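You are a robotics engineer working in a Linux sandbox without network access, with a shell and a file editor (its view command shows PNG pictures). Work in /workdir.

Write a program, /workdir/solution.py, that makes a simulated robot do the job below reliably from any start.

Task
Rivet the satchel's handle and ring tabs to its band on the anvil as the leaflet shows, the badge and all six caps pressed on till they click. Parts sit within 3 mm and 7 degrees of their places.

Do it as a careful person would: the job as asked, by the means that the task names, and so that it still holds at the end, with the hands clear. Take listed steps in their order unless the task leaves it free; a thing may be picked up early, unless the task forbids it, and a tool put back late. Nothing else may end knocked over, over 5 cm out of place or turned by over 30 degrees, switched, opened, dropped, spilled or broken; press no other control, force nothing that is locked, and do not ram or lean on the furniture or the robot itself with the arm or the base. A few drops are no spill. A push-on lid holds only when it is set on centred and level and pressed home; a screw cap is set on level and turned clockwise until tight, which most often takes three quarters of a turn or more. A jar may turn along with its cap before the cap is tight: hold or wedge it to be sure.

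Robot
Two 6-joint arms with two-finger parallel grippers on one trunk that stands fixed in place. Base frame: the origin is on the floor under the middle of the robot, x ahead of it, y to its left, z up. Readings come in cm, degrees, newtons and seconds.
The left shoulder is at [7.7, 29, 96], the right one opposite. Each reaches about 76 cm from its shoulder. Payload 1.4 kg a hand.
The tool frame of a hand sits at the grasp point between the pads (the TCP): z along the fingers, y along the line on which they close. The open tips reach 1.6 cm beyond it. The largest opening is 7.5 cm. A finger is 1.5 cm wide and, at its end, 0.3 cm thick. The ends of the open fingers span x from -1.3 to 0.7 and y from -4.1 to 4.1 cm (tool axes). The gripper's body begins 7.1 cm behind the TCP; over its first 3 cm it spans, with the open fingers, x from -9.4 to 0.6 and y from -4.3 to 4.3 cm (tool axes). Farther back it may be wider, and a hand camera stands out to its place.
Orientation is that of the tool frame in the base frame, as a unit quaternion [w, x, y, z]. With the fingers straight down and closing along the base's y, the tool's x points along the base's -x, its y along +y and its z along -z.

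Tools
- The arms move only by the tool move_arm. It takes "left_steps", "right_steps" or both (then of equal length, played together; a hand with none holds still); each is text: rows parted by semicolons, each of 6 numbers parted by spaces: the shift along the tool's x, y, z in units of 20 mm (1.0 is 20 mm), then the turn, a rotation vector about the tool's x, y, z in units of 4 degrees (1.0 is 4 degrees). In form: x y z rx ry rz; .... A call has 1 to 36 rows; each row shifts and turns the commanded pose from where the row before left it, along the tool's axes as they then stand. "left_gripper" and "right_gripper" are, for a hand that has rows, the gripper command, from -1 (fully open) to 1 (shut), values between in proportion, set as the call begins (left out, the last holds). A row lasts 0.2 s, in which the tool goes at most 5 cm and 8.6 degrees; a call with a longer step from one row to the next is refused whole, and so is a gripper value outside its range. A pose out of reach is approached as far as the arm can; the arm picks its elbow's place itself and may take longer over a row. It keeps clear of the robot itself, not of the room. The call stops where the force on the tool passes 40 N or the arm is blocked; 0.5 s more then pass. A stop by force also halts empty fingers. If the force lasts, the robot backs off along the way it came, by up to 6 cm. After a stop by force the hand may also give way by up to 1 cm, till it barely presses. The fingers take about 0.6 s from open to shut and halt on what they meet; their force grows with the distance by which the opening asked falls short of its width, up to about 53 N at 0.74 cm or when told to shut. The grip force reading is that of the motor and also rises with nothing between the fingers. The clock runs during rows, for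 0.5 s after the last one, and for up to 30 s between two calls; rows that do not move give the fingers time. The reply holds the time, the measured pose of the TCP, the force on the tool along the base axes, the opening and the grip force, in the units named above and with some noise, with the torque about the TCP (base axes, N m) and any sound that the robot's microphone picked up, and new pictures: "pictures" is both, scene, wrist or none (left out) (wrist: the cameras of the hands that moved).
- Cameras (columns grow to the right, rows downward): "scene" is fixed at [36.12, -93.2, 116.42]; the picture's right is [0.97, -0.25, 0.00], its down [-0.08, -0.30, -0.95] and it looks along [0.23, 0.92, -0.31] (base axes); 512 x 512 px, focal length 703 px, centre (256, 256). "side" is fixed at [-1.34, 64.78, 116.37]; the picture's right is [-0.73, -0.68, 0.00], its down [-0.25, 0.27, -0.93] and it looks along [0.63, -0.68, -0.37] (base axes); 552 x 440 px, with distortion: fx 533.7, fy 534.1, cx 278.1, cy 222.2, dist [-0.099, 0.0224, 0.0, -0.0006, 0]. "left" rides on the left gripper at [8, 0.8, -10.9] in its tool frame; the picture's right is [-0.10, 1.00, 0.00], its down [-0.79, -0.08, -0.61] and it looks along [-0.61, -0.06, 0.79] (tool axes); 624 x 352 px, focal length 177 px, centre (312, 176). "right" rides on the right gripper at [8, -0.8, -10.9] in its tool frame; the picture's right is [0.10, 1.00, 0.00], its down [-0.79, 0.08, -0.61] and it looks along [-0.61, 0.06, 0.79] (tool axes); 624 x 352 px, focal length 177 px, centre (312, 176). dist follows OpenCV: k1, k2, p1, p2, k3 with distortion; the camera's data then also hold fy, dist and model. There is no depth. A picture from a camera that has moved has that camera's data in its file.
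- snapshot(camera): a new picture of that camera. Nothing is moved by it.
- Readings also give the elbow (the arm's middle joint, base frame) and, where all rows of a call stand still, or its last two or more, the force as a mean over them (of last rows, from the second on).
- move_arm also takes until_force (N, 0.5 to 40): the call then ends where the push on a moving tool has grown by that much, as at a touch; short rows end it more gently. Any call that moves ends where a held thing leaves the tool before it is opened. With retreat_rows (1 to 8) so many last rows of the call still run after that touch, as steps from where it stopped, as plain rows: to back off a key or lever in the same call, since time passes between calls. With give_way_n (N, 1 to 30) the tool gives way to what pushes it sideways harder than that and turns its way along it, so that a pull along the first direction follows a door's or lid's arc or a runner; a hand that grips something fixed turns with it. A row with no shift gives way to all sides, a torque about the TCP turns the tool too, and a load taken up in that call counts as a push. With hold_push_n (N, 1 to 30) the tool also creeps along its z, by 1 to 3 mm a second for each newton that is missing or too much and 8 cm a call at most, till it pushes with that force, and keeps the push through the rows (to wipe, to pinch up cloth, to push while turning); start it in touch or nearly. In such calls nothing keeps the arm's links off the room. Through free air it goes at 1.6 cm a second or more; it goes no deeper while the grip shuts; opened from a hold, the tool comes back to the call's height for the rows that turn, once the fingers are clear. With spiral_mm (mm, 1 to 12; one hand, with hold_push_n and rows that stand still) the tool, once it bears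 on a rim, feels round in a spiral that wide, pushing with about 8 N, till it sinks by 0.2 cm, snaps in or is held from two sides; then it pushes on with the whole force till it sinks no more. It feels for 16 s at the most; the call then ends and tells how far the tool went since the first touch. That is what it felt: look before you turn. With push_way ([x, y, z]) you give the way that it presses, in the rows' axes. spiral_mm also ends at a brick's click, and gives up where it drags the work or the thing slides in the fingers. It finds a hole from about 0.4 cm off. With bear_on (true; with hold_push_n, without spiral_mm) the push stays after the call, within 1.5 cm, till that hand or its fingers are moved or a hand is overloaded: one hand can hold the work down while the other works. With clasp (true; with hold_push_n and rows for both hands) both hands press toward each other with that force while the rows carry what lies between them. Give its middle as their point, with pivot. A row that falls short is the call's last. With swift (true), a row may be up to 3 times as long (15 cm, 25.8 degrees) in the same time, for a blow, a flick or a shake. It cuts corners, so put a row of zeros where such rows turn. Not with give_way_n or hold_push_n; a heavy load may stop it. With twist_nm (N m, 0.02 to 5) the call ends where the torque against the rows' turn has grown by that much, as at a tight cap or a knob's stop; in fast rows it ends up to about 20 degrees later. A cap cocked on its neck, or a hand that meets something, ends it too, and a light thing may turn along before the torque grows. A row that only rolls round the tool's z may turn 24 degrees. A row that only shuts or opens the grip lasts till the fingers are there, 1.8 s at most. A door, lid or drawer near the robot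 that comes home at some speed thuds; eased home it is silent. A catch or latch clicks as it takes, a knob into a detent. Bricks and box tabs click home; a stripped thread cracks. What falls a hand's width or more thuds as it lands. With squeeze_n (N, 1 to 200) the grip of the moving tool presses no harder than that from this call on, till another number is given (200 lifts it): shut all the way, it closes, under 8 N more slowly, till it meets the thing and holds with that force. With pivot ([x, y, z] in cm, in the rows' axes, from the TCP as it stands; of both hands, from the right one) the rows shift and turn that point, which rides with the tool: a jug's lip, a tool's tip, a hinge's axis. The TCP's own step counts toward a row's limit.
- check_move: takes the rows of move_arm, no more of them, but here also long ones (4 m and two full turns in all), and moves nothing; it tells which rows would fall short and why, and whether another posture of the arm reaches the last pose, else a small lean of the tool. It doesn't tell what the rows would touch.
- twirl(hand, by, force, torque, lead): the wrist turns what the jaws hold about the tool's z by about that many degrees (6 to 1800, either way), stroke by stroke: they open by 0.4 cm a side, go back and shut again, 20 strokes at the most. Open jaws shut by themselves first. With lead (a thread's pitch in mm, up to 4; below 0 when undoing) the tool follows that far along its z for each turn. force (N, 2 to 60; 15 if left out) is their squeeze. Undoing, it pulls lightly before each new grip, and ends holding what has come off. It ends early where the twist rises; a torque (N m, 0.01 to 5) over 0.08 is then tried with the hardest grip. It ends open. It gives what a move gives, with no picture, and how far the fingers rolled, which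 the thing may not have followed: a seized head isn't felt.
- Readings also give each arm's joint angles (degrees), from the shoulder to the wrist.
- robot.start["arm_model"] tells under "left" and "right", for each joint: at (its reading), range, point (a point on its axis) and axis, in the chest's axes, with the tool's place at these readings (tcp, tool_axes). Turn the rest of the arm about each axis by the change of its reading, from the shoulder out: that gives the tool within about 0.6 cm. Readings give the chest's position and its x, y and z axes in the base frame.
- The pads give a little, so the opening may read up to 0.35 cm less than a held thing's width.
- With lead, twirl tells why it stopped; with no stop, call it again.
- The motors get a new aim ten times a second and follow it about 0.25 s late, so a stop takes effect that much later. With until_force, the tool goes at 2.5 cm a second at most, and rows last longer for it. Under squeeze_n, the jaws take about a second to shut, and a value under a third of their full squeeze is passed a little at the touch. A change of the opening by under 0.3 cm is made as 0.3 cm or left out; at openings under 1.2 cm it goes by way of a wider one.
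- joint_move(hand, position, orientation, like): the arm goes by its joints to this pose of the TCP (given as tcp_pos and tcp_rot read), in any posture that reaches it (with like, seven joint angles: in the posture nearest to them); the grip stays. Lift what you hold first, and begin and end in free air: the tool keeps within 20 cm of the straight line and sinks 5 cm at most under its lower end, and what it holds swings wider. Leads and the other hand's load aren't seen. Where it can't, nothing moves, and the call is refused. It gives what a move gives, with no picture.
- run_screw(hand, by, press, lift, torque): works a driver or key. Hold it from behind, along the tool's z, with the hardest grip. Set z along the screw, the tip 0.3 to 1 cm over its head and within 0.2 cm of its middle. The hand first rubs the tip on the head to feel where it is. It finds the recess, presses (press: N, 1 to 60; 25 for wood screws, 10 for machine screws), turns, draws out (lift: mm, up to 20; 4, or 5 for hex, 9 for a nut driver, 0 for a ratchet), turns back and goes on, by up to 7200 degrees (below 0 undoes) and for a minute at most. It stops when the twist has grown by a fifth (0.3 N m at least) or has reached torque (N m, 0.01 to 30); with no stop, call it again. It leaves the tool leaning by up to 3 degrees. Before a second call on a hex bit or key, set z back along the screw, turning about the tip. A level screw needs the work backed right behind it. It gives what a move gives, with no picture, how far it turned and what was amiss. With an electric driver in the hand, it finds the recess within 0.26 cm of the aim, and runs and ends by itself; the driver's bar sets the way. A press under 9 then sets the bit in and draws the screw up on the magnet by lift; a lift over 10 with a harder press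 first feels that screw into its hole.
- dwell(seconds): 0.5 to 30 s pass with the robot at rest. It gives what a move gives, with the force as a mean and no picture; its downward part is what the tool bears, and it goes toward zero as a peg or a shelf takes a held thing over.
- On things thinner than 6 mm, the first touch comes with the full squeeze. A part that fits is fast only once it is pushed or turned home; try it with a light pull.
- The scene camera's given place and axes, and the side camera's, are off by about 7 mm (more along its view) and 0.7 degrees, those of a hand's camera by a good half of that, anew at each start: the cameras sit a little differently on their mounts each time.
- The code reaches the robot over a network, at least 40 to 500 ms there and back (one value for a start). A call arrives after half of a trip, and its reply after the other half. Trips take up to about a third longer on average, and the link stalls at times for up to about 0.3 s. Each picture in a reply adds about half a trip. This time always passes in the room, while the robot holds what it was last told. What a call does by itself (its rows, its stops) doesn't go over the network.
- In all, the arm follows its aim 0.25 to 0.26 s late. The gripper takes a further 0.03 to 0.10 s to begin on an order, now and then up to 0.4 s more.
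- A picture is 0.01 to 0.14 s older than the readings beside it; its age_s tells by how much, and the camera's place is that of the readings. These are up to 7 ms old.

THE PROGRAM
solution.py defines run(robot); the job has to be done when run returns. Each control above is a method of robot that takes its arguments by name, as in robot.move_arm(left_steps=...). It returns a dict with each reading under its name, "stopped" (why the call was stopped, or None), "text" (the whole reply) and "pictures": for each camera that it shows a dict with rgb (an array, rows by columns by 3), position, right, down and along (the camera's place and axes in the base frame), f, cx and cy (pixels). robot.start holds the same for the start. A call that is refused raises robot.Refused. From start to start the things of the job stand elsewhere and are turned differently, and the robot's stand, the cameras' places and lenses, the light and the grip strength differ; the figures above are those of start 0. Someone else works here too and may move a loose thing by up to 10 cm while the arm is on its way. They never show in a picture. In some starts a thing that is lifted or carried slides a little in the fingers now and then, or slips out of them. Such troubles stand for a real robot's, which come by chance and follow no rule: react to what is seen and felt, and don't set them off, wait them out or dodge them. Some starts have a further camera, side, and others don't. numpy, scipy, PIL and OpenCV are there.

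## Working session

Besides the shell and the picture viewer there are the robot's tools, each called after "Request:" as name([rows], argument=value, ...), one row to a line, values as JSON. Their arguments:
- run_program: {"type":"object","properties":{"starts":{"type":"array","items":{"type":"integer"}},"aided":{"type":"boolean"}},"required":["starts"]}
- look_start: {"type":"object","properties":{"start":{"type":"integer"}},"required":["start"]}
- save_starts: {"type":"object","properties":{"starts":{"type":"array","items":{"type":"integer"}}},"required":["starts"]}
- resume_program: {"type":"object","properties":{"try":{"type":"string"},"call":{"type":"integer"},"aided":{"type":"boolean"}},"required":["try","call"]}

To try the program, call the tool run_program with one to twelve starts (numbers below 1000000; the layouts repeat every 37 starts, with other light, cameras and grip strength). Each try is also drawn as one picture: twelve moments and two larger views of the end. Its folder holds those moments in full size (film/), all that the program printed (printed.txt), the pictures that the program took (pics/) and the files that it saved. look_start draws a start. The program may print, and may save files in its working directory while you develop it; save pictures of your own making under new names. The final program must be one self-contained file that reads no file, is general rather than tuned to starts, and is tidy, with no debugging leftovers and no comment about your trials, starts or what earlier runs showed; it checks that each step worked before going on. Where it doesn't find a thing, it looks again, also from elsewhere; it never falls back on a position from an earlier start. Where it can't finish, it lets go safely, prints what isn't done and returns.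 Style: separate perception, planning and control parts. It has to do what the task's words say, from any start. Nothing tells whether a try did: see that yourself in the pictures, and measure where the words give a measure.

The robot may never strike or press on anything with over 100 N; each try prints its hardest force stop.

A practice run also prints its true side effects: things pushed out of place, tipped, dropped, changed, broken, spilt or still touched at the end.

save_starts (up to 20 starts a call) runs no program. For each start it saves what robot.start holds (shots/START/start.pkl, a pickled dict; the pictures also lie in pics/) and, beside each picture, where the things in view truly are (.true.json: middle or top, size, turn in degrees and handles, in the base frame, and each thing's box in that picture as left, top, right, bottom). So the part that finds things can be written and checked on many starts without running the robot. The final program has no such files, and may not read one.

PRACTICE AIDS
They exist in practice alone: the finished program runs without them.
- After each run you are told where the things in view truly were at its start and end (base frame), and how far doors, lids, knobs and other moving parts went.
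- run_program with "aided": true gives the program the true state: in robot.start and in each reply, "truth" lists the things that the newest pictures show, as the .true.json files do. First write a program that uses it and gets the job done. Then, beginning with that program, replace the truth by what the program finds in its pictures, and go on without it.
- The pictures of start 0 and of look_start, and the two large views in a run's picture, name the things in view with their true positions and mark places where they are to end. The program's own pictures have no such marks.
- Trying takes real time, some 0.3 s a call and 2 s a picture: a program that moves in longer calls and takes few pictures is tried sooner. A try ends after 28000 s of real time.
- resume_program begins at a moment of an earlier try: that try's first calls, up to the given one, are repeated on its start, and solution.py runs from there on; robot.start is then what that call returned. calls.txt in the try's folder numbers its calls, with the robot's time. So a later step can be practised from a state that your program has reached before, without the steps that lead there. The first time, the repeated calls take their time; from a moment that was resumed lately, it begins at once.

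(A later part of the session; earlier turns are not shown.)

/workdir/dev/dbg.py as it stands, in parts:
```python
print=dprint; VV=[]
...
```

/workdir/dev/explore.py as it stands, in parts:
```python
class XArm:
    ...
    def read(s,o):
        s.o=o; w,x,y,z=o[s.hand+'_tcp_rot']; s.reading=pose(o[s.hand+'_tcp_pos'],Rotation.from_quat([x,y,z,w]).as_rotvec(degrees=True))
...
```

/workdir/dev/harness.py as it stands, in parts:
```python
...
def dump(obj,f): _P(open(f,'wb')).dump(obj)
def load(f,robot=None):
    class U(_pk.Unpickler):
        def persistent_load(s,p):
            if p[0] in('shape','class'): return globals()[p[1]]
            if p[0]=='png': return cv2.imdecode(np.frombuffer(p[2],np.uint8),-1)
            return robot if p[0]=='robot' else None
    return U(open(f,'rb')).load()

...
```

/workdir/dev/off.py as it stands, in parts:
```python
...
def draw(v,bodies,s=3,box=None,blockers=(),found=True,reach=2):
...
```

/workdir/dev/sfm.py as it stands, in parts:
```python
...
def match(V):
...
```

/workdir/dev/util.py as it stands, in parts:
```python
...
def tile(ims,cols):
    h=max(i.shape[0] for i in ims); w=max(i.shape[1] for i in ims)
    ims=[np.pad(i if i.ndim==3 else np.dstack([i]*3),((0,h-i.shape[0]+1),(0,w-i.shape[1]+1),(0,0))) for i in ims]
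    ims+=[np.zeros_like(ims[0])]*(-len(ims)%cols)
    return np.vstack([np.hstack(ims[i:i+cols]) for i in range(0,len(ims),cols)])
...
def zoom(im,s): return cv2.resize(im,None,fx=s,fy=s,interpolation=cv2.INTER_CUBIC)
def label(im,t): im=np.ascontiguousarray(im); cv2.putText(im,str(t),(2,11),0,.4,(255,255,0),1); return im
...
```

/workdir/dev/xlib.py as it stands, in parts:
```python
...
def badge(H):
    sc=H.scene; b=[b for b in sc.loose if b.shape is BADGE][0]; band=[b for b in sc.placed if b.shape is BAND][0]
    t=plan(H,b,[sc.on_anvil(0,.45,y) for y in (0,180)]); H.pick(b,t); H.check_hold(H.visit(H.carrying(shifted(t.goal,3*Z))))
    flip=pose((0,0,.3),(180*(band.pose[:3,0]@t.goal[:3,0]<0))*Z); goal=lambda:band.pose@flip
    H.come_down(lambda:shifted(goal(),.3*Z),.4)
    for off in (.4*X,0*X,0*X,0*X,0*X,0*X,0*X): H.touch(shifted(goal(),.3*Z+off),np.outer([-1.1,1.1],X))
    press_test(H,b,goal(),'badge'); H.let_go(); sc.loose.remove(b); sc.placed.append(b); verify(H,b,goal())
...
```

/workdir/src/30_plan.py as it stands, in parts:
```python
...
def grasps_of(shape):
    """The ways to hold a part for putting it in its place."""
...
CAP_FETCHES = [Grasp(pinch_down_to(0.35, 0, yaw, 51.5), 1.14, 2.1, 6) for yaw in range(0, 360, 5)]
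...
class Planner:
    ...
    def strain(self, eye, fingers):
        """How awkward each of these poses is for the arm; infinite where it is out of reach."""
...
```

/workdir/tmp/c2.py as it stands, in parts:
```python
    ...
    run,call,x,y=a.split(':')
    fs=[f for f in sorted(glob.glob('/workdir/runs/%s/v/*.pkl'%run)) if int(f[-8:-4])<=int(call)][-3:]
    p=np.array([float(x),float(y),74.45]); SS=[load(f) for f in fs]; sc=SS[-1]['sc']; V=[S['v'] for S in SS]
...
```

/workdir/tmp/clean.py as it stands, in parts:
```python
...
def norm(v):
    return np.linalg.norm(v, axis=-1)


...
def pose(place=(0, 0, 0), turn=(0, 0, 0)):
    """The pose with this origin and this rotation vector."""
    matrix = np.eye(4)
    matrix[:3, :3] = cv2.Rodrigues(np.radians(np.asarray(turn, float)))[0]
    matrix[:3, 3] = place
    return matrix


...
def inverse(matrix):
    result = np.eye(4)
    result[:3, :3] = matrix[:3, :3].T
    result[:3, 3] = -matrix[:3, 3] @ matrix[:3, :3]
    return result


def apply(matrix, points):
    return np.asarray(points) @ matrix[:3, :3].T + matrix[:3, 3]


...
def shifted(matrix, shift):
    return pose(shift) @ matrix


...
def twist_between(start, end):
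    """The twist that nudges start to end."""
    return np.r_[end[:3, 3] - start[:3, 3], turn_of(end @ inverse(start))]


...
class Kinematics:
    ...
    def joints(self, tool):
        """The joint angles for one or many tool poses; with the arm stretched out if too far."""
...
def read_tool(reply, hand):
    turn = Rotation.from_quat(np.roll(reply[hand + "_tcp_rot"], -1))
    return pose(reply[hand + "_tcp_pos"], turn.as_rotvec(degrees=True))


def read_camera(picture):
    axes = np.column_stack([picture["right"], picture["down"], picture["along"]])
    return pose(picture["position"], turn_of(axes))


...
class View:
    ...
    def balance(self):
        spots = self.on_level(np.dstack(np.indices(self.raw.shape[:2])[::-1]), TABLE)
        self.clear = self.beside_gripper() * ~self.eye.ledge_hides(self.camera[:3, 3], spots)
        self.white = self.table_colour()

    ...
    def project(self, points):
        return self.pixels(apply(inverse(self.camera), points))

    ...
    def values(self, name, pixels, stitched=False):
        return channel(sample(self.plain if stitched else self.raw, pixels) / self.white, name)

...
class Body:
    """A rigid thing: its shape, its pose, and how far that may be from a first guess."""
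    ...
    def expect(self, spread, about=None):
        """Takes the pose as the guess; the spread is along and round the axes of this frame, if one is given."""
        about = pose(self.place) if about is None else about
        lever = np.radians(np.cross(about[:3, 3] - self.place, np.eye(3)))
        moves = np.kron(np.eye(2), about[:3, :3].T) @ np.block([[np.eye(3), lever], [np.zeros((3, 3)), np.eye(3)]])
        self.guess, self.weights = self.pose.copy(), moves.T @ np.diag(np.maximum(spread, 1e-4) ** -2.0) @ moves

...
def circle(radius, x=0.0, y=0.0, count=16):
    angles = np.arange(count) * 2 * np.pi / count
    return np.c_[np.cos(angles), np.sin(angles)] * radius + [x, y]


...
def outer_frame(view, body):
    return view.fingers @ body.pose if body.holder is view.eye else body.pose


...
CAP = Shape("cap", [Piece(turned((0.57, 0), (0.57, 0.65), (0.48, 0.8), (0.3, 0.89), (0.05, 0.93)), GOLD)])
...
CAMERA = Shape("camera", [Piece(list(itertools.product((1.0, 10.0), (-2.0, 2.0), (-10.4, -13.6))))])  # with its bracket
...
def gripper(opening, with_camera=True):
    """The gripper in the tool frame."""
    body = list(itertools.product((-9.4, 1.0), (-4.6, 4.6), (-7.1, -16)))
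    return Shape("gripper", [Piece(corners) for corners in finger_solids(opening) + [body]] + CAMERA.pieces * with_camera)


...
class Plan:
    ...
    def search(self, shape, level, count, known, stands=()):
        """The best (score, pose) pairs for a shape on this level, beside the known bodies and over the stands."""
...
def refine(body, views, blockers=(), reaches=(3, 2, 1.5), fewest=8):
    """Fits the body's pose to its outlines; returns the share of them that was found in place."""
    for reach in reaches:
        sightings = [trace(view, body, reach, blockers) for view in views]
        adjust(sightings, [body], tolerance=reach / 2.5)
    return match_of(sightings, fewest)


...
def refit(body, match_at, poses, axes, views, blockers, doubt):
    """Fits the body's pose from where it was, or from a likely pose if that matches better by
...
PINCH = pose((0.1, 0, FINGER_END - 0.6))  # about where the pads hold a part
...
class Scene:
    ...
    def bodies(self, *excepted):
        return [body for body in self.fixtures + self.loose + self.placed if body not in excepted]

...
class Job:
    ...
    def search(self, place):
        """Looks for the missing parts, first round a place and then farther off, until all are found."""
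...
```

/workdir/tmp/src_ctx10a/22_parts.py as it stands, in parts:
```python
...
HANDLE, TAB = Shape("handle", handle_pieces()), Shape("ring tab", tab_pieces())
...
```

```bash
cd /workdir && cat src/10_geometry.py | sed -n 60,179p; grep -h "^RELAY cap\|^PLAN cap" runs/0[456]*/dev.txt | python3 -c "
import sys,re
import numpy as np
for l in sys.stdin:
    m=re.search(r'cap \[([^\]]*)\]->',l); p=np.array(m.group(1).split(),float)
    s=1 if ' left ' in l else -1
    r=np.hypot(p[0]-7.7,p[1]-29*s)
    if r>63: print('%.1f'%r,l[:150].strip())
" | sort
```

```text
def frame(place, x, y, z):
    matrix = np.eye(4)
    matrix[:3] = np.column_stack([x, y, z, place])
    return matrix


def inverse(matrix):
    result = np.eye(4)
    result[:3, :3] = matrix[:3, :3].T
    result[:3, 3] = -matrix[:3, 3] @ matrix[:3, :3]
    return result


def apply(matrix, points):
    return np.asarray(points) @ matrix[:3, :3].T + matrix[:3, 3]


def turn_of(matrix):
    return Rotation.from_matrix(matrix[..., :3, :3]).as_rotvec(degrees=True)


def tilt_of(matrix):
    return angle_between(matrix[:3, 2], Z)


def shifted(matrix, shift):
    return pose(shift) @ matrix


def nudged(matrix, twist):
    """The pose shifted by twist[:3] and turned about its own origin by twist[3:], in outer axes."""
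    result = pose(turn=twist[3:]) @ matrix
    result[:3, 3] = matrix[:3, 3] + twist[:3]
    return result


def twist_between(start, end):
    """The twist that nudges start to end."""
    return np.r_[end[:3, 3] - start[:3, 3], turn_of(end @ inverse(start))]


def levelled(matrix, like):
    """The pose with the height and the tilt of another."""
    return nudged(like, twist_between(like, matrix) * [1, 1, 0, 0, 0, 1])


def pointing(place, yaw, tilt=0.0, lean=0.0):
    """A tool pose with the fingers down, tilted towards the heading yaw and leaning sideways."""
    return pose(place, yaw * Z) @ pose(turn=-lean * X) @ pose(turn=(180 - tilt) * Y)


class Kinematics:
    """The joints of one arm, as its readings describe them."""

    LIMITS = np.array([[-148, 173], [-88, 118], [14, 175], [-88, 88], [2, 178], [-118, 118]])
    SHOULDER, UPPER_ARM, FOREARM, WRIST, FLANGE = 2.0, 26.4, (24.5, 6.0), 7.4, (4.4, 16.63)
    LEDGE = (9.5, -10.3)  # the x and z of its edge, from the arm's base

    def __init__(self, hand, chest):
        self.sign = 1 if hand == "right" else -1
        self.base = np.asarray(chest) + [6.0, -30.0 * self.sign, 0]

    def chain(self, joints):
        """The tool's pose, and each joint's axis and a point on it."""
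        links = [((0, 0, 0), self.sign * Z, 0), (self.SHOULDER * X, Y, 0),
                 (self.UPPER_ARM * Z, Y, 90), ((self.FOREARM[0], 0, self.FOREARM[1]), Y, 90),
                 (-self.WRIST * Z, -self.sign * X, 90), ((0, 0, 0), -self.sign * Z, 0)]
        link, axes, points = pose(self.base), [], []
        for (offset, axis, zero), angle in zip(links, joints):
            link = link @ pose(offset, axis * (angle - zero))
            axes.append(link[:3, :3] @ axis)
            points.append(link[:3, 3])
        tool = link @ pose((-self.FLANGE[0], 0, -self.FLANGE[1]), 180 * Y)
        return tool, np.array(axes), np.array(points)

    def tool(self, joints):
        return self.chain(joints)[0]

    def joints(self, tool):
        """The joint angles for one or many tool poses; with the arm stretched out if too far."""
        x, _, z, place = np.moveaxis(tool[..., :3, :], -1, 0)
        wrist = place - self.FLANGE[0] * x - self.FLANGE[1] * z - self.base
        swing = np.arctan2(wrist[..., 1], wrist[..., 0])
        out = np.stack([np.cos(swing), np.sin(swing), 0 * swing], -1)
        pitch = np.arctan2(dot(z, out), z[..., 2]) % (2 * np.pi)
        lean = np.arcsin(np.clip(z[..., 1] * out[..., 0] - z[..., 0] * out[..., 1], -1, 1))
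        back = np.cos(pitch)[..., None] * out - np.sin(pitch)[..., None] * Z
        roll = np.arctan2(dot(np.cross(back, x), z), dot(back, x))
        u = dot(wrist, out) - self.SHOULDER - self.WRIST * np.sin(pitch)
        v = wrist[..., 2] - self.WRIST * np.cos(pitch)
        a, b = self.UPPER_ARM, np.hypot(*self.FOREARM)
        bend = np.arccos(np.clip((u * u + v * v - a * a - b * b) / (2 * a * b), -1, 1))
        lift = np.arctan2(u, v) - np.arctan2(b * np.sin(bend), a + b * np.cos(bend))
        elbow = bend + np.arctan2(self.FOREARM[1], self.FOREARM[0])
        return np.degrees(np.stack([self.sign * swing, lift, elbow, pitch - lift - elbow,
                                    np.pi / 2 - self.sign * lean, self.sign * roll], -1))

    def margins(self, joints):
        """How far each joint is from its limits."""
        return np.minimum(joints - self.LIMITS[:, 0], self.LIMITS[:, 1] - joints)

    def trunk_gap(self, tool):
        """How far the hand and its camera are from the ledge at the trunk's front and from the arm's base."""
        balls = np.array([(8.8, -0.8 * self.sign, -12.2, 1), (-4.2, 0, -8.3, 1), (-1, 0, -1.4, 1)])
        places = balls @ tool[..., :3, :].swapaxes(-1, -2) - self.base
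        beyond = places[..., [0, 2]] - self.LEDGE
        to_ledge = norm(np.maximum(beyond, 0)) + np.minimum(beyond.max(-1), 0) - [2, 8.3, 3.6]
        return np.minimum(to_ledge.min(-1), norm(places[..., 0, :2]) - 7.2)

    def loads(self, joints):
        """The torque of the arm's own weight on each joint, in N m."""
        tool, axes, points = self.chain(joints)
        masses = np.array([0, 1.2, 1.0, 0.45, 0.4, 0.7])
        centres = np.array([points[0], points[1:3].mean(0), points[2:4].mean(0), points[3],
                            points[4], points[4] + 7 * tool[:3, 2]])
        beyond = np.triu(np.ones((6, 6))) * masses
        levers = beyond @ centres - beyond.sum(1)[:, None] * points
        return 0.0981 * (axes[:, 1] * levers[:, 0] - axes[:, 0] * levers[:, 1])
65.6 PLAN cap at 9.6 cm from th cap [ 58.3 -12.8  74. ]->[42.2 18.5 77.6] left cost 7.5 tilt 50->50 az -60->60 at [ 0.2 -0.3  0.7]
68.1 RELAY cap [69.2  0.3 74. ]->[36. 15. 74.] right cost 20.6 tilt 50->50 az 30->105 at [0.3 0.2 0.7] tilt 0 -> 0
68.1 RELAY cap [69.2  0.3 74. ]->[36. 15. 74.] right cost 24.5 tilt 50->50 az 30->105 at [0.3 0.2 0.7] tilt 0 -> 0
68.2 RELAY cap [69.2  0.4 74. ]->[42.  1. 74.] right cost 11.2 tilt 51->52 az 35->-25 at [0.3 0.2 0.9] tilt 0 -> 0
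68.2 RELAY cap [69.3  0.3 74. ]->[36. 15. 74.] right cost 16.3 tilt 50->50 az 30->105 at [0.3 0.2 0.7] tilt 0 -> 0
68.2 RELAY cap [69.3  0.3 74. ]->[36. 15. 74.] right cost 32.0 tilt 50->50 az 30->105 at [0.3 0.2 0.7] tilt 0 -> 0
68.2 RELAY cap [69.3  0.3 74. ]->[36. 15. 74.] right cost 36.3 tilt 50->50 az 30->105 at [0.3 0.2 0.7] tilt 0 -> 0
68.3 PLAN cap at -12.1 cm from  cap [69.3  0.4 73.9]->[52.  -3.1 77.6] right cost 14.2 tilt 50->50 az 30->-15 at [0.2 0.1 0.7]
68.3 RELAY cap [69.3  0.4 74. ]->[36. 15. 74.] right cost 12.3 tilt 50->50 az 30->105 at [0.3 0.2 0.7] tilt 0 -> 0
68.3 RELAY cap [69.4  0.3 74. ]->[36. 15. 74.] right cost 36.9 tilt 50->50 az 30->105 at [0.3 0.2 0.7] tilt 0 -> 0
68.4 RELAY cap [69.5  0.3 74. ]->[36. 15. 74.] right cost 32.4 tilt 50->50 az 30->105 at [0.2 0.1 0.6] tilt 0 -> 0
```

```bash
cd /workdir && cat > tmp/g3.py <<'E'
exec(open('/workdir/dev/off.py').read())
job=load('/workdir/runs/061_start199/end.pkl')['job']; sc=job.scene; pl=job.planner
cap=sc.loose[0]; print(cap.place, apply(inverse(sc.bench),cap.place))
for eye in pl.eyes:
    print(eye.hand,eye.kinematics.base,eye.errors[16:],eye.errors[:6])
    for p in ((69.2,0.4),(70.1,1.2)):
        P=pose((*p,74))
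        for G in (CAP_FETCHES,grasps_of(CAP)):
            H=np.array([g.fingers for g in G]); c=pl.strain(eye,P@H); k=np.argmin(c)
            J=eye.kinematics.joints(shifted(P@H,-eye.errors[16:]))-eye.errors[:6]
            print(p,c[k],J[k],np.nanmax(J[:,2]))
ims=[]
for n in sorted(glob.glob('/workdir/runs/061_start199/v/06[01]*.pkl'))[:6]:
    S=load(n); v=S['v']; sc=S['sc']
    caps=[b for b in sc.loose if b.shape is CAP]
    if not caps: continue
    c=v.project(np.array([69.3,0.4,74.5])); c=np.clip(c,40,[624-40,352-40]).astype(int)
    ims.append(label(draw(v,caps,6,(c[0]-40,c[1]-40,c[0]+40,c[1]+40)),n[-8:]))
cv2.imwrite('tmp/a.png',tile(ims,3)[...,::-1])
E
python3 tmp/g3.py
```

```text
[70.12  1.2  73.95] [18.15 -7.74 -0.05]
right [  5.99 -30.02  96.02] [ 0.53 -0.22  0.25] [-0.22 -0.31  0.45  2.49  0.04  0.95]
(69.2, 0.4) 4.2789002715511 [26.47 82.91 33.01  9.96 90.94 -0.17] 33.006708909740325
(69.2, 0.4) 11.297422603517415 [25.54 85.62 26.98 14.87 86.38 -3.96] 42.73042466532525
(70.1, 1.2) inf [ 31.17  91.96  13.31  24.95 113.7   19.52] 13.308551610672545
(70.1, 1.2) inf [ 22.32  92.26  13.31 103.81  77.82  17.65] 29.89536573146522
left [ 5.99 29.98 96.02] [-0.55  0.23  0.04] [-0.12 -0.79  0.47 -0.44 -0.54  0.14]
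(69.2, 0.4) 28.363435224607805 [25.18 88.38 22.25 18.62 90.59 -0.1 ] 22.25427035354462
(69.2, 0.4) inf [ 21.13  92.62  13.29 107.04  78.97  17.53] 36.58233095814806
(70.1, 1.2) inf [ 28.58  92.3   13.29  27.3  112.44  18.51] 13.287165380438879
(70.1, 1.2) inf [ 20.4   92.61  13.29 107.18  79.36  16.89] 29.98585902590482
```

View /workdir/tmp/a.png

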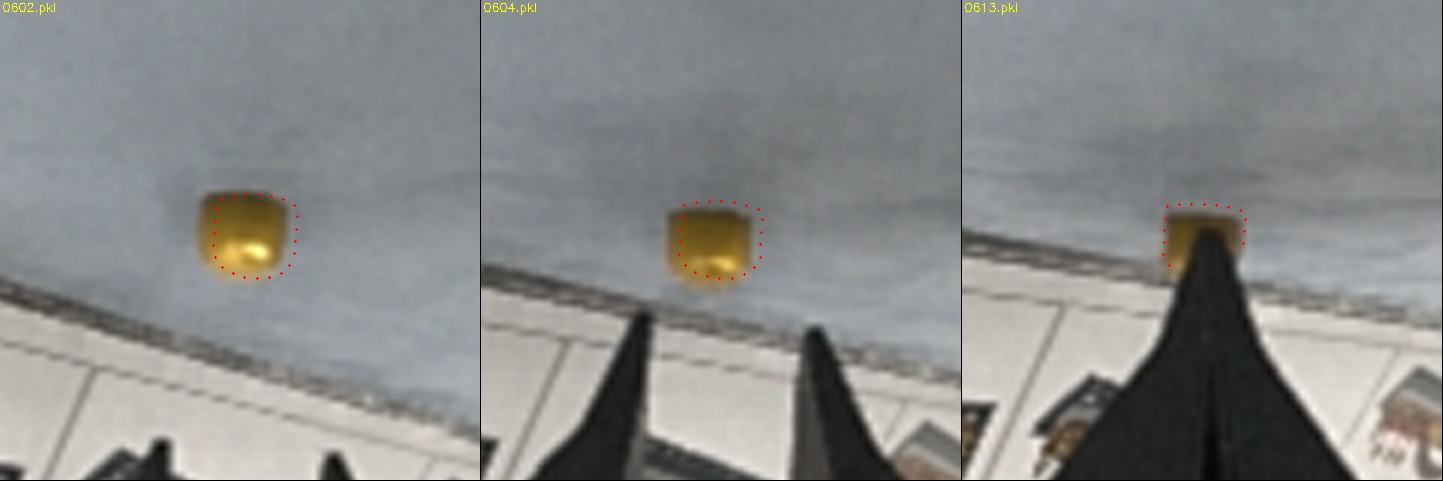

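```bash
cd /workdir && cat > tmp/g4.py <<'E'
exec(open('/workdir/dev/off.py').read())
ims=[]
for k in (0,3,5,8):
    st=pickle.load(open('/workdir/shots/%d/start.pkl'%k,'rb')); p=st['pictures']['scene']
    C=read_camera(p); im=zoom(p['rgb'],6).copy()
    T=read_tool(st,'right'); cam=read_camera(st['pictures']['right'])
    def pr(P):
        s=apply(inverse(C),P); return s[:,:2]/s[:,2:]*p['f']+[p['cx'],p['cy']]
    for uv in pr(apply(T,CAMERA.edges)): cv2.circle(im,tuple((uv*6).astype(int)),1,(255,0,0),-1)
    for uv in pr(apply(T,gripper(7.5,False).edges)): cv2.circle(im,tuple((uv*6).astype(int)),1,(255,255,0),-1)
    c=pr(cam[None,:3,3])[0]; cv2.circle(im,tuple((c*6).astype(int)),4,(0,255,0),-1)
    print(k,c,p['f']/norm(cam[:3,3]-C[:3,3]))
    im=np.pad(im,((1200,1200),(1200,1200),(0,0))); x,y=(c*6+1200).astype(int)
    ims.append(cv2.resize(im[y-350:y+1150,x-350:x+1650],None,None,.4,.4,cv2.INTER_AREA))
cv2.imwrite('tmp/a.png',tile(ims,2)[...,::-1])
E
python3 tmp/g4.py
```

```text
0 [-236.23  193.3 ] 13.934350587035683Traceback (most recent call last):
  File "/workdir/tmp/g4.py", line 14, in <module>
    ims.append(cv2.resize(im[y-350:y+1150,x-350:x+1650],None,None,.4,.4,cv2.INTER_AREA))
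               ~~~~~~~~~~^^^^^^^^^^^^^^^^^^^^^^^^^^^^^^^^^^^^^^^^^^^^^^^^^^^^^^^^^^^^^^
cv2.error: OpenCV(4.12.0) /io/opencv/modules/imgproc/src/resize.cpp:4208: error: (-215:Assertion failed) !ssize.empty() in function 'resize'
```

View /workdir/tmp/a.png

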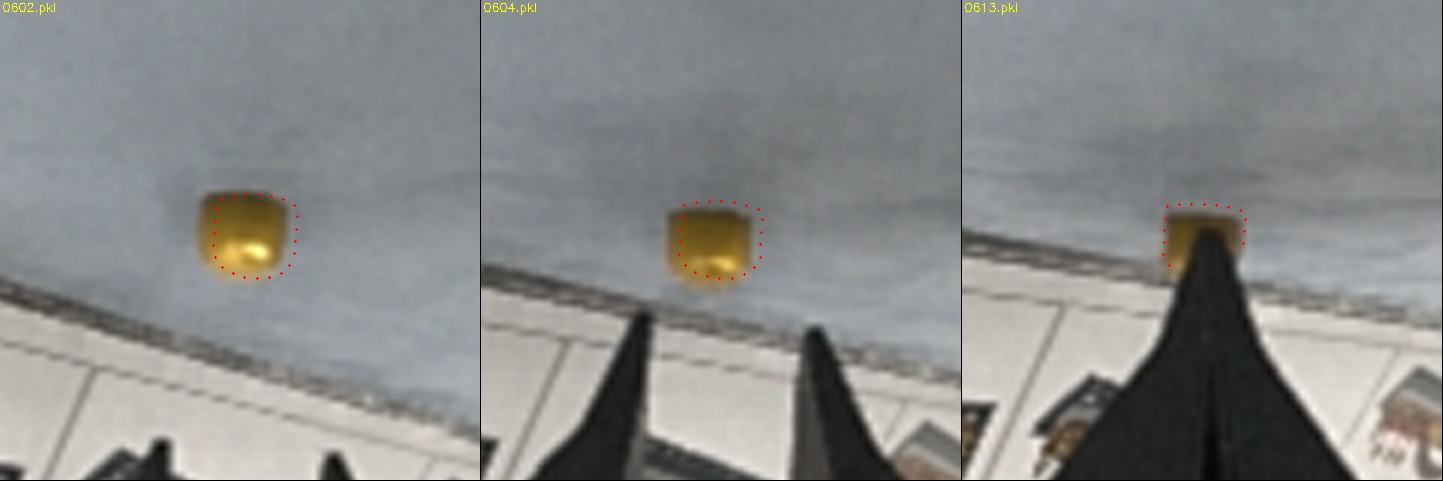

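```bash
cd /workdir && ls runs/061_start207 runs/061_start207/film; ls runs/061_start207/pics | head; cat runs/061_start207/pics/000_scene.json | head -c 900
```

```text
runs/061_start207:
calls.txt
dev.txt
end.pkl
film
film.png
log.txt
pics
printed.txt
solution.py
survey.pkl
v

runs/061_start207/film:
00_0s.png
01_46s.png
02_132s.png
03_197s.png
04_303s.png
05_482s.png
06_673s.png
07_1036s.png
08_1220s.png
09_1432s.png
10_1765s.png
11_2059s.png
000_left.json
000_left.png
000_right.json
000_right.png
000_scene.json
000_scene.png
000_side.json
000_side.png
002_right.json
002_right.png
{"position": [5.63, -72.99, 107.69], "right": [0.8806, -0.4739, 0.0], "down": [-0.1208, -0.2245, -0.9669], "along": [0.4582, 0.8515, -0.255], "f": 558.8, "cx": 256.0, "cy": 256.0, "age_s": 0.093}
```

```bash
cd /workdir && cat > tmp/g4.py <<'E'
exec(open('/workdir/dev/off.py').read())
ims=[]
for r in sorted(glob.glob('/workdir/runs/061_*')):
    job=load(r+'/end.pkl')['job']; a=job.hands.arms['right']
    if job.hands.arm is a: continue
    p=json.load(open(r+'/pics/000_scene.json')); C=read_camera(p)
    im=cv2.imread(sorted(glob.glob(r+'/film/*'))[-1])[...,::-1]; s=5; k=im.shape[0]/512; im=zoom(im,s).copy()
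    T=a.fingers
    def pr(P):
        q=apply(inverse(C),P); return (q[:,:2]/q[:,2:]*p['f']+[p['cx'],p['cy']])*k
    c=pr((T@inverse(a.eye.grip))[None,:3,3])[0]
    print(r,im.shape,c)
    if not (20<c[0]<480 and 20<c[1]<480): continue
    for uv in pr(apply(T,CAMERA.edges)): cv2.circle(im,tuple((uv*s).astype(int)),2,(255,0,0),-1)
    for uv in pr(apply(T,gripper(5.0,False).edges)): cv2.circle(im,tuple((uv*s).astype(int)),2,(255,255,0),-1)
    cv2.circle(im,tuple((c*s).astype(int)),6,(0,255,0),-1)
    im=np.pad(im,((1600,1600),(1600,1600),(0,0))); x,y=(c*s+1600).astype(int)
    ims.append(cv2.resize(im[y-350:y+1150,x-350:x+1550],None,None,.4,.4,cv2.INTER_AREA))
cv2.imwrite('tmp/a.png',tile(ims[:4],2)[...,::-1])
E
python3 tmp/g4.py
```

```text
/workdir/runs/061_start188 (2000, 3200, 3) [ 81.34 432.74]
/workdir/runs/061_start199 (2000, 3200, 3) [355.49  73.66]
/workdir/runs/061_start207 (2000, 3200, 3) [108.85  61.57]
/workdir/runs/061_start208 (2000, 3200, 3) [18.24 70.18]
```

View /workdir/tmp/a.png

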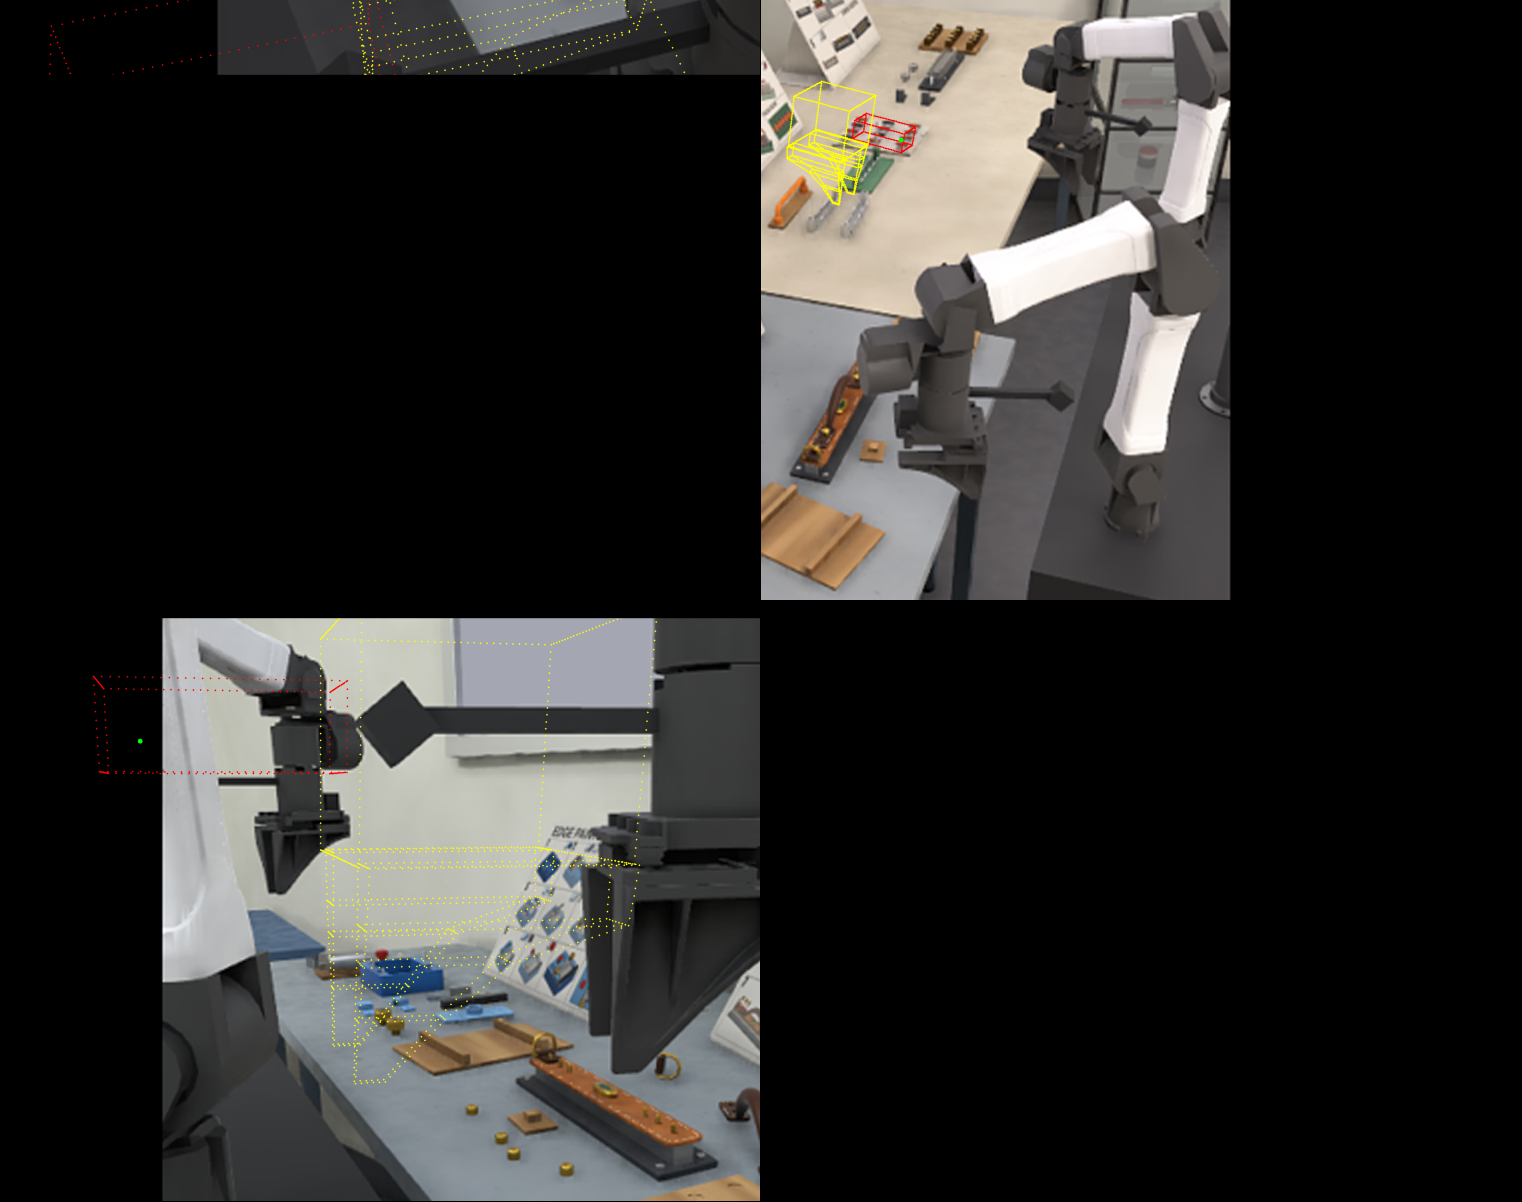

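```bash
cd /workdir && sed -i "s/\[p\['cx'\],p\['cy'\]\])\*k/[p['cx'],p['cy']])*k+[120,0]/; s/20<c\[0\]<480 and 20<c\[1\]<480/20<c[0]<620 and 20<c[1]<380 and '207' in r/; s/None,None,.4,.4/None,None,.7,.7/; s/tile(ims\[:4\],2)/ims[0]/" tmp/g4.py && python3 tmp/g4.py
```

```text
/workdir/runs/061_start188 (2000, 3200, 3) [201.34 432.74]
/workdir/runs/061_start199 (2000, 3200, 3) [475.49  73.66]
/workdir/runs/061_start207 (2000, 3200, 3) [228.85  61.57]
/workdir/runs/061_start208 (2000, 3200, 3) [138.24  70.18]
```

View /workdir/tmp/a.png

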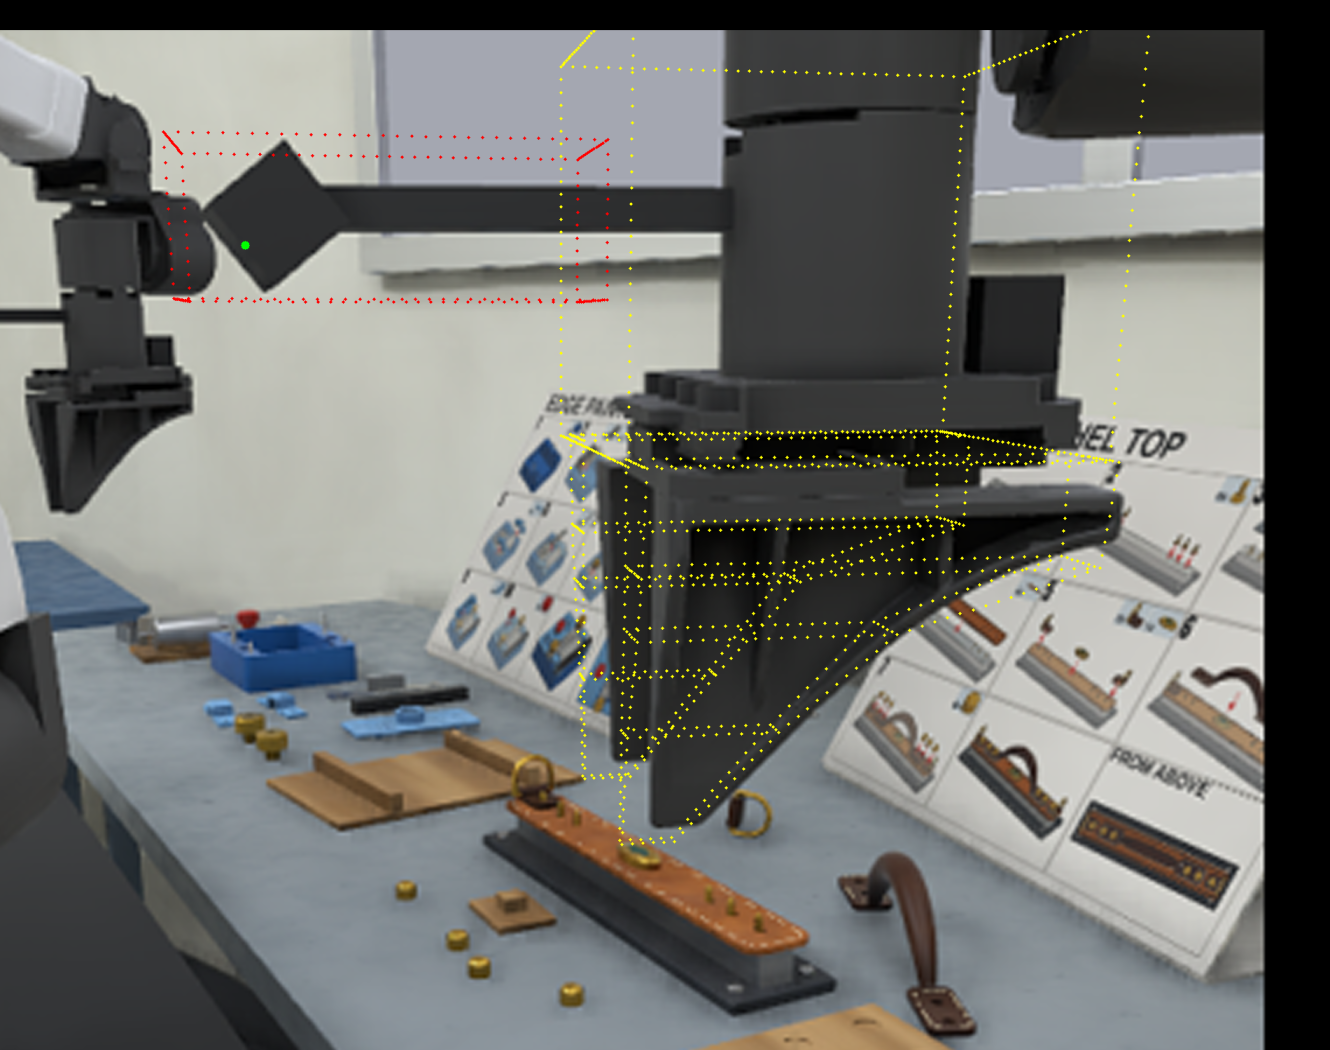

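```bash
cd /workdir && cat > tmp/g5.py <<'E'
exec(open('/workdir/dev/off.py').read())
for k in range(0,37,2):
    st=pickle.load(open('/workdir/shots/%d/start.pkl'%k,'rb'))
    for h in ('right',):
        c=inverse(read_tool(st,h))@read_camera(st['pictures'][h]); print(k,h,c[:3,3],c[:3,2],st['pictures'][h]['f'])
for r in sorted(glob.glob('/workdir/runs/061_*')):
    job=load(r+'/end.pkl')['job']; print(r[-3:],[inverse(a.eye.grip)[:3,3] for a in job.hands.arms.values()])
E
python3 tmp/g5.py
```

```text
0 right [  8.    -0.73 -10.87] [-0.61  0.06  0.79] 176.9
2 right [  7.98  -0.84 -10.87] [-0.61  0.06  0.79] 176.9
4 right [  7.98  -0.81 -10.86] [-0.61  0.06  0.79] 176.9
6 right [  8.11  -0.73 -10.79] [-0.61  0.06  0.79] 176.9
8 right [  7.97  -0.83 -10.87] [-0.61  0.06  0.79] 176.9
10 right [  8.06  -0.83 -10.82] [-0.61  0.06  0.79] 176.9
12 right [  8.1   -0.82 -10.82] [-0.61  0.06  0.79] 176.9
14 right [  7.99  -0.82 -10.84] [-0.61  0.06  0.79] 176.9
16 right [  8.03  -0.86 -10.85] [-0.61  0.06  0.79] 176.9
18 right [  7.97  -0.83 -10.84] [-0.61  0.06  0.79] 176.9
20 right [  7.94  -0.83 -10.87] [-0.61  0.06  0.79] 176.9
22 right [  7.93  -0.72 -10.83] [-0.61  0.06  0.79] 176.9
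24 right [  7.96  -0.84 -10.82] [-0.61  0.06  0.79] 176.9
26 right [  7.99  -0.83 -10.87] [-0.61  0.06  0.79] 176.9
28 right [  8.11  -0.78 -10.86] [-0.61  0.06  0.79] 176.9
30 right [  7.96  -0.79 -10.8 ] [-0.61  0.06  0.79] 176.9
32 right [  8.07  -0.82 -10.86] [-0.61  0.06  0.79] 176.9
34 right [  7.96  -0.79 -10.85] [-0.61  0.06  0.79] 176.9
36 right [  8.04  -0.85 -10.86] [-0.61  0.06  0.79] 176.9
188 [array([  8.03,  -0.52, -11.14]), array([  8.45,   0.54, -10.86])]
196 [array([  8.18,  -1.17, -11.11]), array([  7.85,   0.23, -10.69])]
199 [array([  8.45,  -0.78, -11.26]), array([  8.22,   0.7 , -11.25])]
200 [array([  8.37,  -1.12, -10.47]), array([  8.56,   0.82, -11.21])]
206 [array([  7.81,  -1.  , -10.21]), array([  8.44,   0.99, -10.42])]
207 [array([  8.56,  -1.02, -11.49]), array([  8.03,   0.93, -11.09])]
208 [array([  8.28,  -1.37, -11.61]), array([  7.87,   0.47, -10.17])]
210 [array([  7.88,  -0.36, -10.42]), array([  7.49,   0.54, -10.58])]
213 [array([  8.  ,  -0.56, -10.54]), array([  7.68,   0.3 , -10.34])]
214 [array([  7.99,  -0.98, -10.29]), array([  7.94,   0.96, -10.87])]
215 [array([  8.03,  -1.  , -10.4 ]), array([  8.08,   0.72, -11.23])]
216 [array([  8.54,  -0.48, -10.79]), array([  8.17,   0.51, -10.67])]
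```

```bash
cd /workdir && cat > tmp/g6.py <<'E'
# collect the views with a held tab
exec(open('/workdir/dev/off.py').read())
D=[]
for r in sorted(glob.glob('/workdir/runs/049_*')+glob.glob('/workdir/runs/05*')+glob.glob('/workdir/runs/06*')):
    if not os.path.exists(r+'/dev.txt') or not os.path.exists(r+'/v'): continue
    L=open(r+'/dev.txt').read()
    a=[int(x) for x in re.findall(r'STEP DONE the badge.*call (\d+)',L)]; b=[int(x) for x in re.findall(r'STEP DONE the ring tab.*call (\d+)',L)]
    if not a: continue
    hi=b[1] if len(b)>1 else a[0]+110
    seq=[]
    for f in sorted(glob.glob(r+'/v/*.pkl')):
        n=int(f[-8:-4])
        if not a[0]<n<=hi: continue
        S=load(f)
        if S['held'] is not None and S['held'].shape is TAB: seq.append(f)
        elif seq: D.append(seq); seq=[]
    if seq: D.append(seq)
pickle.dump(D,open('tmp/tabseq.pkl','wb')); print(len(D),sum(map(len,D)))
E
sed -i '1a import os,re' tmp/g6.py; time python3 tmp/g6.py
```

```text
73 263
real	0m10.175s
user	0m9.224s
sys	0m0.736s
```

```bash
cd /workdir && cat > tmp/g7.py <<'E'
exec(open('/workdir/dev/off.py').read())
D=pickle.load(open('tmp/tabseq.pkl','rb'))
old=track
def make(spread,nturn,doubt):
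    def track(body, view, blockers, first):
        def slide():
            return apply(body.pose @ inverse(first), PINCH[:3, 3]) - PINCH[:3, 3]
        def match_at(start):
            body.pose = start
            body.expect(spread, PINCH)
            return refine(body, [view], blockers, (3, 2, 1.5)) - 0.3 * max(norm(slide()) - 0.3, 0)
        poses = [PINCH @ pose(turn=turn * Y) @ inverse(PINCH) @ shifted(body.pose, -slide()) for turn in nturn]
        refit(body, match_at, poses, 0.6 * np.array([X, Z]), [view], blockers, doubt)
    return track
VAR={'old':old,'a':make((.04,.02,.02,1.5,1.5,.3),[0],.25),'b':make((.04,.02,.02,1.,.5,.3),[0],.25),'c':make((.04,.02,.03,.7,.3,.3),[0],.3)}
R={k:[] for k in VAR}
for seq in D:
    SS=[load(f) for f in seq[:6]]
    for S in SS: S['v'].balance()
    first=SS[0]['held'].pose.copy(); line=''
    for k,f in VAR.items():
        hold=first; worst=np.zeros(3)
        for S in SS:
            b=S['held']; b.pose=hold; f(b,S['v'],S['sc'].bodies(),first)
            if norm(apply(b.pose,TAB.outermost)-apply(hold,TAB.outermost)).max()>.15: hold=b.pose
            t=twist_between(first,b.pose); worst=np.maximum(worst,[norm(t[:3]),abs(t[4]),abs(t[3])])
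        R[k].append(worst); line+=' %s %s'%(k,worst)
    if max(R[k][-1][0] for k in VAR)>.2: print(seq[0][14:],line)
for k in R: print(k,np.percentile(R[k],[50,90,100],axis=0).T.ravel())
E
time python3 tmp/g7.py
```

```text
049_start136/v/0941.pkl  old [ 1.35 29.28  0.73] a [0.26 3.92 0.64] b [0.16 0.17 0.44] c [0.16 0.09 0.31]
049_start136/v/0980.pkl  old [ 0.42 11.4   2.31] a [ 0.48 10.56  1.77] b [0.08 0.27 0.46] c [0.09 0.08 0.29]
053_start106/v/0638.pkl  old [ 0.43 12.07  3.6 ] a [0.22 4.59 1.72] b [0.23 0.17 0.84] c [0.21 0.06 0.54]
060_start159/v/0498.pkl  old [0.22 6.63 0.62] a [0.22 6.63 0.62] b [0.07 0.81 0.64] c [0.06 0.28 0.36]
061_start196/v/0416.pkl  old [ 0.34 11.41  3.05] a [ 0.33 10.39  3.58] b [0.06 0.41 1.13] c [0.04 0.13 0.5 ]
061_start207/v/0515.pkl  old [ 0.64 19.06  2.13] a [0.06 0.56 0.82] b [0.06 0.13 0.61] c [0.06 0.05 0.4 ]
061_start208/v/0477.pkl  old [0.33 3.73 3.19] a [0.33 3.73 3.19] b [0.34 0.16 1.52] c [0.34 0.07 1.1 ]
061_start215/v/0408.pkl  old [0.27 0.42 4.98] a [0.27 0.42 4.98] b [0.26 0.15 4.57] c [0.25 0.07 3.71]
061_start216/v/0498.pkl  old [ 0.41 15.3   0.34] a [0.07 3.79 1.22] b [0.03 0.43 0.78] c [0.03 0.15 0.47]
old [ 0.04  0.26  1.35  0.77  4.17 29.28  0.41  1.99  4.98]
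a [ 0.04  0.15  0.48  0.73  3.44 10.56  0.42  1.71  4.98]
b [0.03 0.08 0.34 0.17 0.43 1.15 0.36 0.9  4.57]
c [0.03 0.07 0.34 0.07 0.16 0.4  0.26 0.57 3.71]
real	1m46.613s
user	1m43.789s
sys	0m1.094s
```

```bash
cd /workdir && cat > tmp/g8.py <<'E'
import glob,re,collections
import numpy as np
np.set_printoptions(precision=2,suppress=True,linewidth=200)
N=collections.Counter()
for f in sorted(glob.glob('/workdir/runs/0[456]*/dev.txt')):
    L=open(f).read().split('\n'); cur=''
    for i,l in enumerate(L):
        if l.startswith(('PLAN','RELAY')): cur=l; k=0; t0=None
        if not cur or 'swivel' in cur or re.search(r'tilt (\d+) -> ',cur) and int(re.search(r'tilt (\d+) -> ',cur).group(1))>5: continue
        m=re.match(r'\s+in hand (\[[^\]]*\]) \[([^\]]*)\] w (\S+)(.*)',l)
        if m:
            k+=1; tt=re.search(r't(\d+)/(\d+)',l)
            if k==1 and tt:
                name=cur.split()[1]; N[name]+=1
                if int(tt.group(1))>4: print(f[14:-8],i,name,m.group(1),np.array(m.group(2).split(),float),m.group(3),m.group(4)[:50])
print(N)
E
python3 tmp/g8.py; cat > tmp/g1.py <<'E'
exec(open('/workdir/dev/off.py').read())
ims=[]
for r,n in (('053_start106',638),('061_start208',477),('061_start215',408)):
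  fs=sorted(glob.glob('/workdir/runs/%s/v/*.pkl'%r)); k=[int(f[-8:-4]) for f in fs].index(n)
  first=load(fs[k])['held'].pose
  for f in fs[k-1:k+2]:
    S=load(f); v=S['v']; v.balance(); b=Body(TAB,first); b.holder=v.eye
    c=v.project(outer_frame(v,b)[:3,3]+0.8*Z); c=np.clip(c,45,[624-45,352-45]).astype(int)
    ims.append(label(draw(v,[b],6,(c[0]-40,c[1]-40,c[0]+40,c[1]+40)),r+f[-8:]))
cv2.imwrite('tmp/a.png',tile(ims,3)[...,::-1])
E
python3 tmp/g1.py
```

```text
042_start0 356 post [0.38, 0.12, 0.0, 0.0] [-0.02  0.   -0.    0.02  0.11  0.  ] 0.32  T-est [0.96 0.61 0.1 ] t13/12
042_start16 702 cap [0.75] [ 0.04  0.    0.01 -0.   -0.05 -0.  ] 1.26  T-est [ 0.75  0.56 -0.02] t153/0
042_start16 725 cap [0.85] [ 0.02  0.    0.01 -0.    0.06  0.  ] 1.26  T-est [ 0.7   0.57 -0.05] t156/0
042_start21 693 post [0.92] [-0.08 -0.   -0.01 -0.01  0.1   0.  ] 0.3  T-est [0.55 0.5  0.04] t8/9
042_start21 712 post [0.8] [ 0.   -0.03 -0.   -0.13 -0.1   0.  ] 0.3  T-est [ 0.44  0.42 -0.12] t5/9
042_start21 731 post [0.86] [ 0.01 -0.    0.01 -0.07 -0.01 -0.  ] 0.3  T-est [ 0.56  0.27 -0.28] t5/7
046_start62 128 post [0.46, 0.94] [ 0.12 -0.    0.03  0.01 -1.26  0.  ] 0.3  T-est [-0.    0.72  0.05] t10/1
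047_start99 189 post [0.53, 1.0] [ 0.09  0.01  0.02  0.03 -1.44 -0.  ] 0.31  T-est [-0.31  0.83  0.14] t11/1
047_start99 212 post [0.64, 0.92] [0. 0. 0. 0. 0. 0.] 0.31  T-est [ 0.46  0.55 -0.36] t10/0
047_start99 249 post [0.56, 1.0] [ 0.1   0.    0.02 -0.02 -1.34 -0.  ] 0.32  T-est [-0.08  0.77  0.02] t8/1
047_start99 268 post [0.6, 0.94] [ 0.08  0.    0.02  0.03 -1.42  0.  ] 0.32  T-est [-0.08  0.72  0.03] t9/1
047_start99 283 post [0.17, 0.91] [-0.36  0.01 -0.07  0.    1.24 -0.  ] 0.32  T-est [0.16 0.91 0.04] t5/1
048_start59 477 cap [0.69, 0.54] [0. 0. 0. 0. 0. 0.] 0.92  T-est [ 0.09  0.21 -0.05] t90/0
049_start136 464 ring [0.55, 0.76, 0.75, 0.66] [ 0.05  0.05  0.02 -0.56 -1.28  0.14] 0.31  T-est [-0.47  0.67  0.05] t5/0
Counter({'post': 401, 'cap': 155, 'ring': 75, 'strip': 64, 'band': 53, 'handle': 46, 'badge': 3})
```

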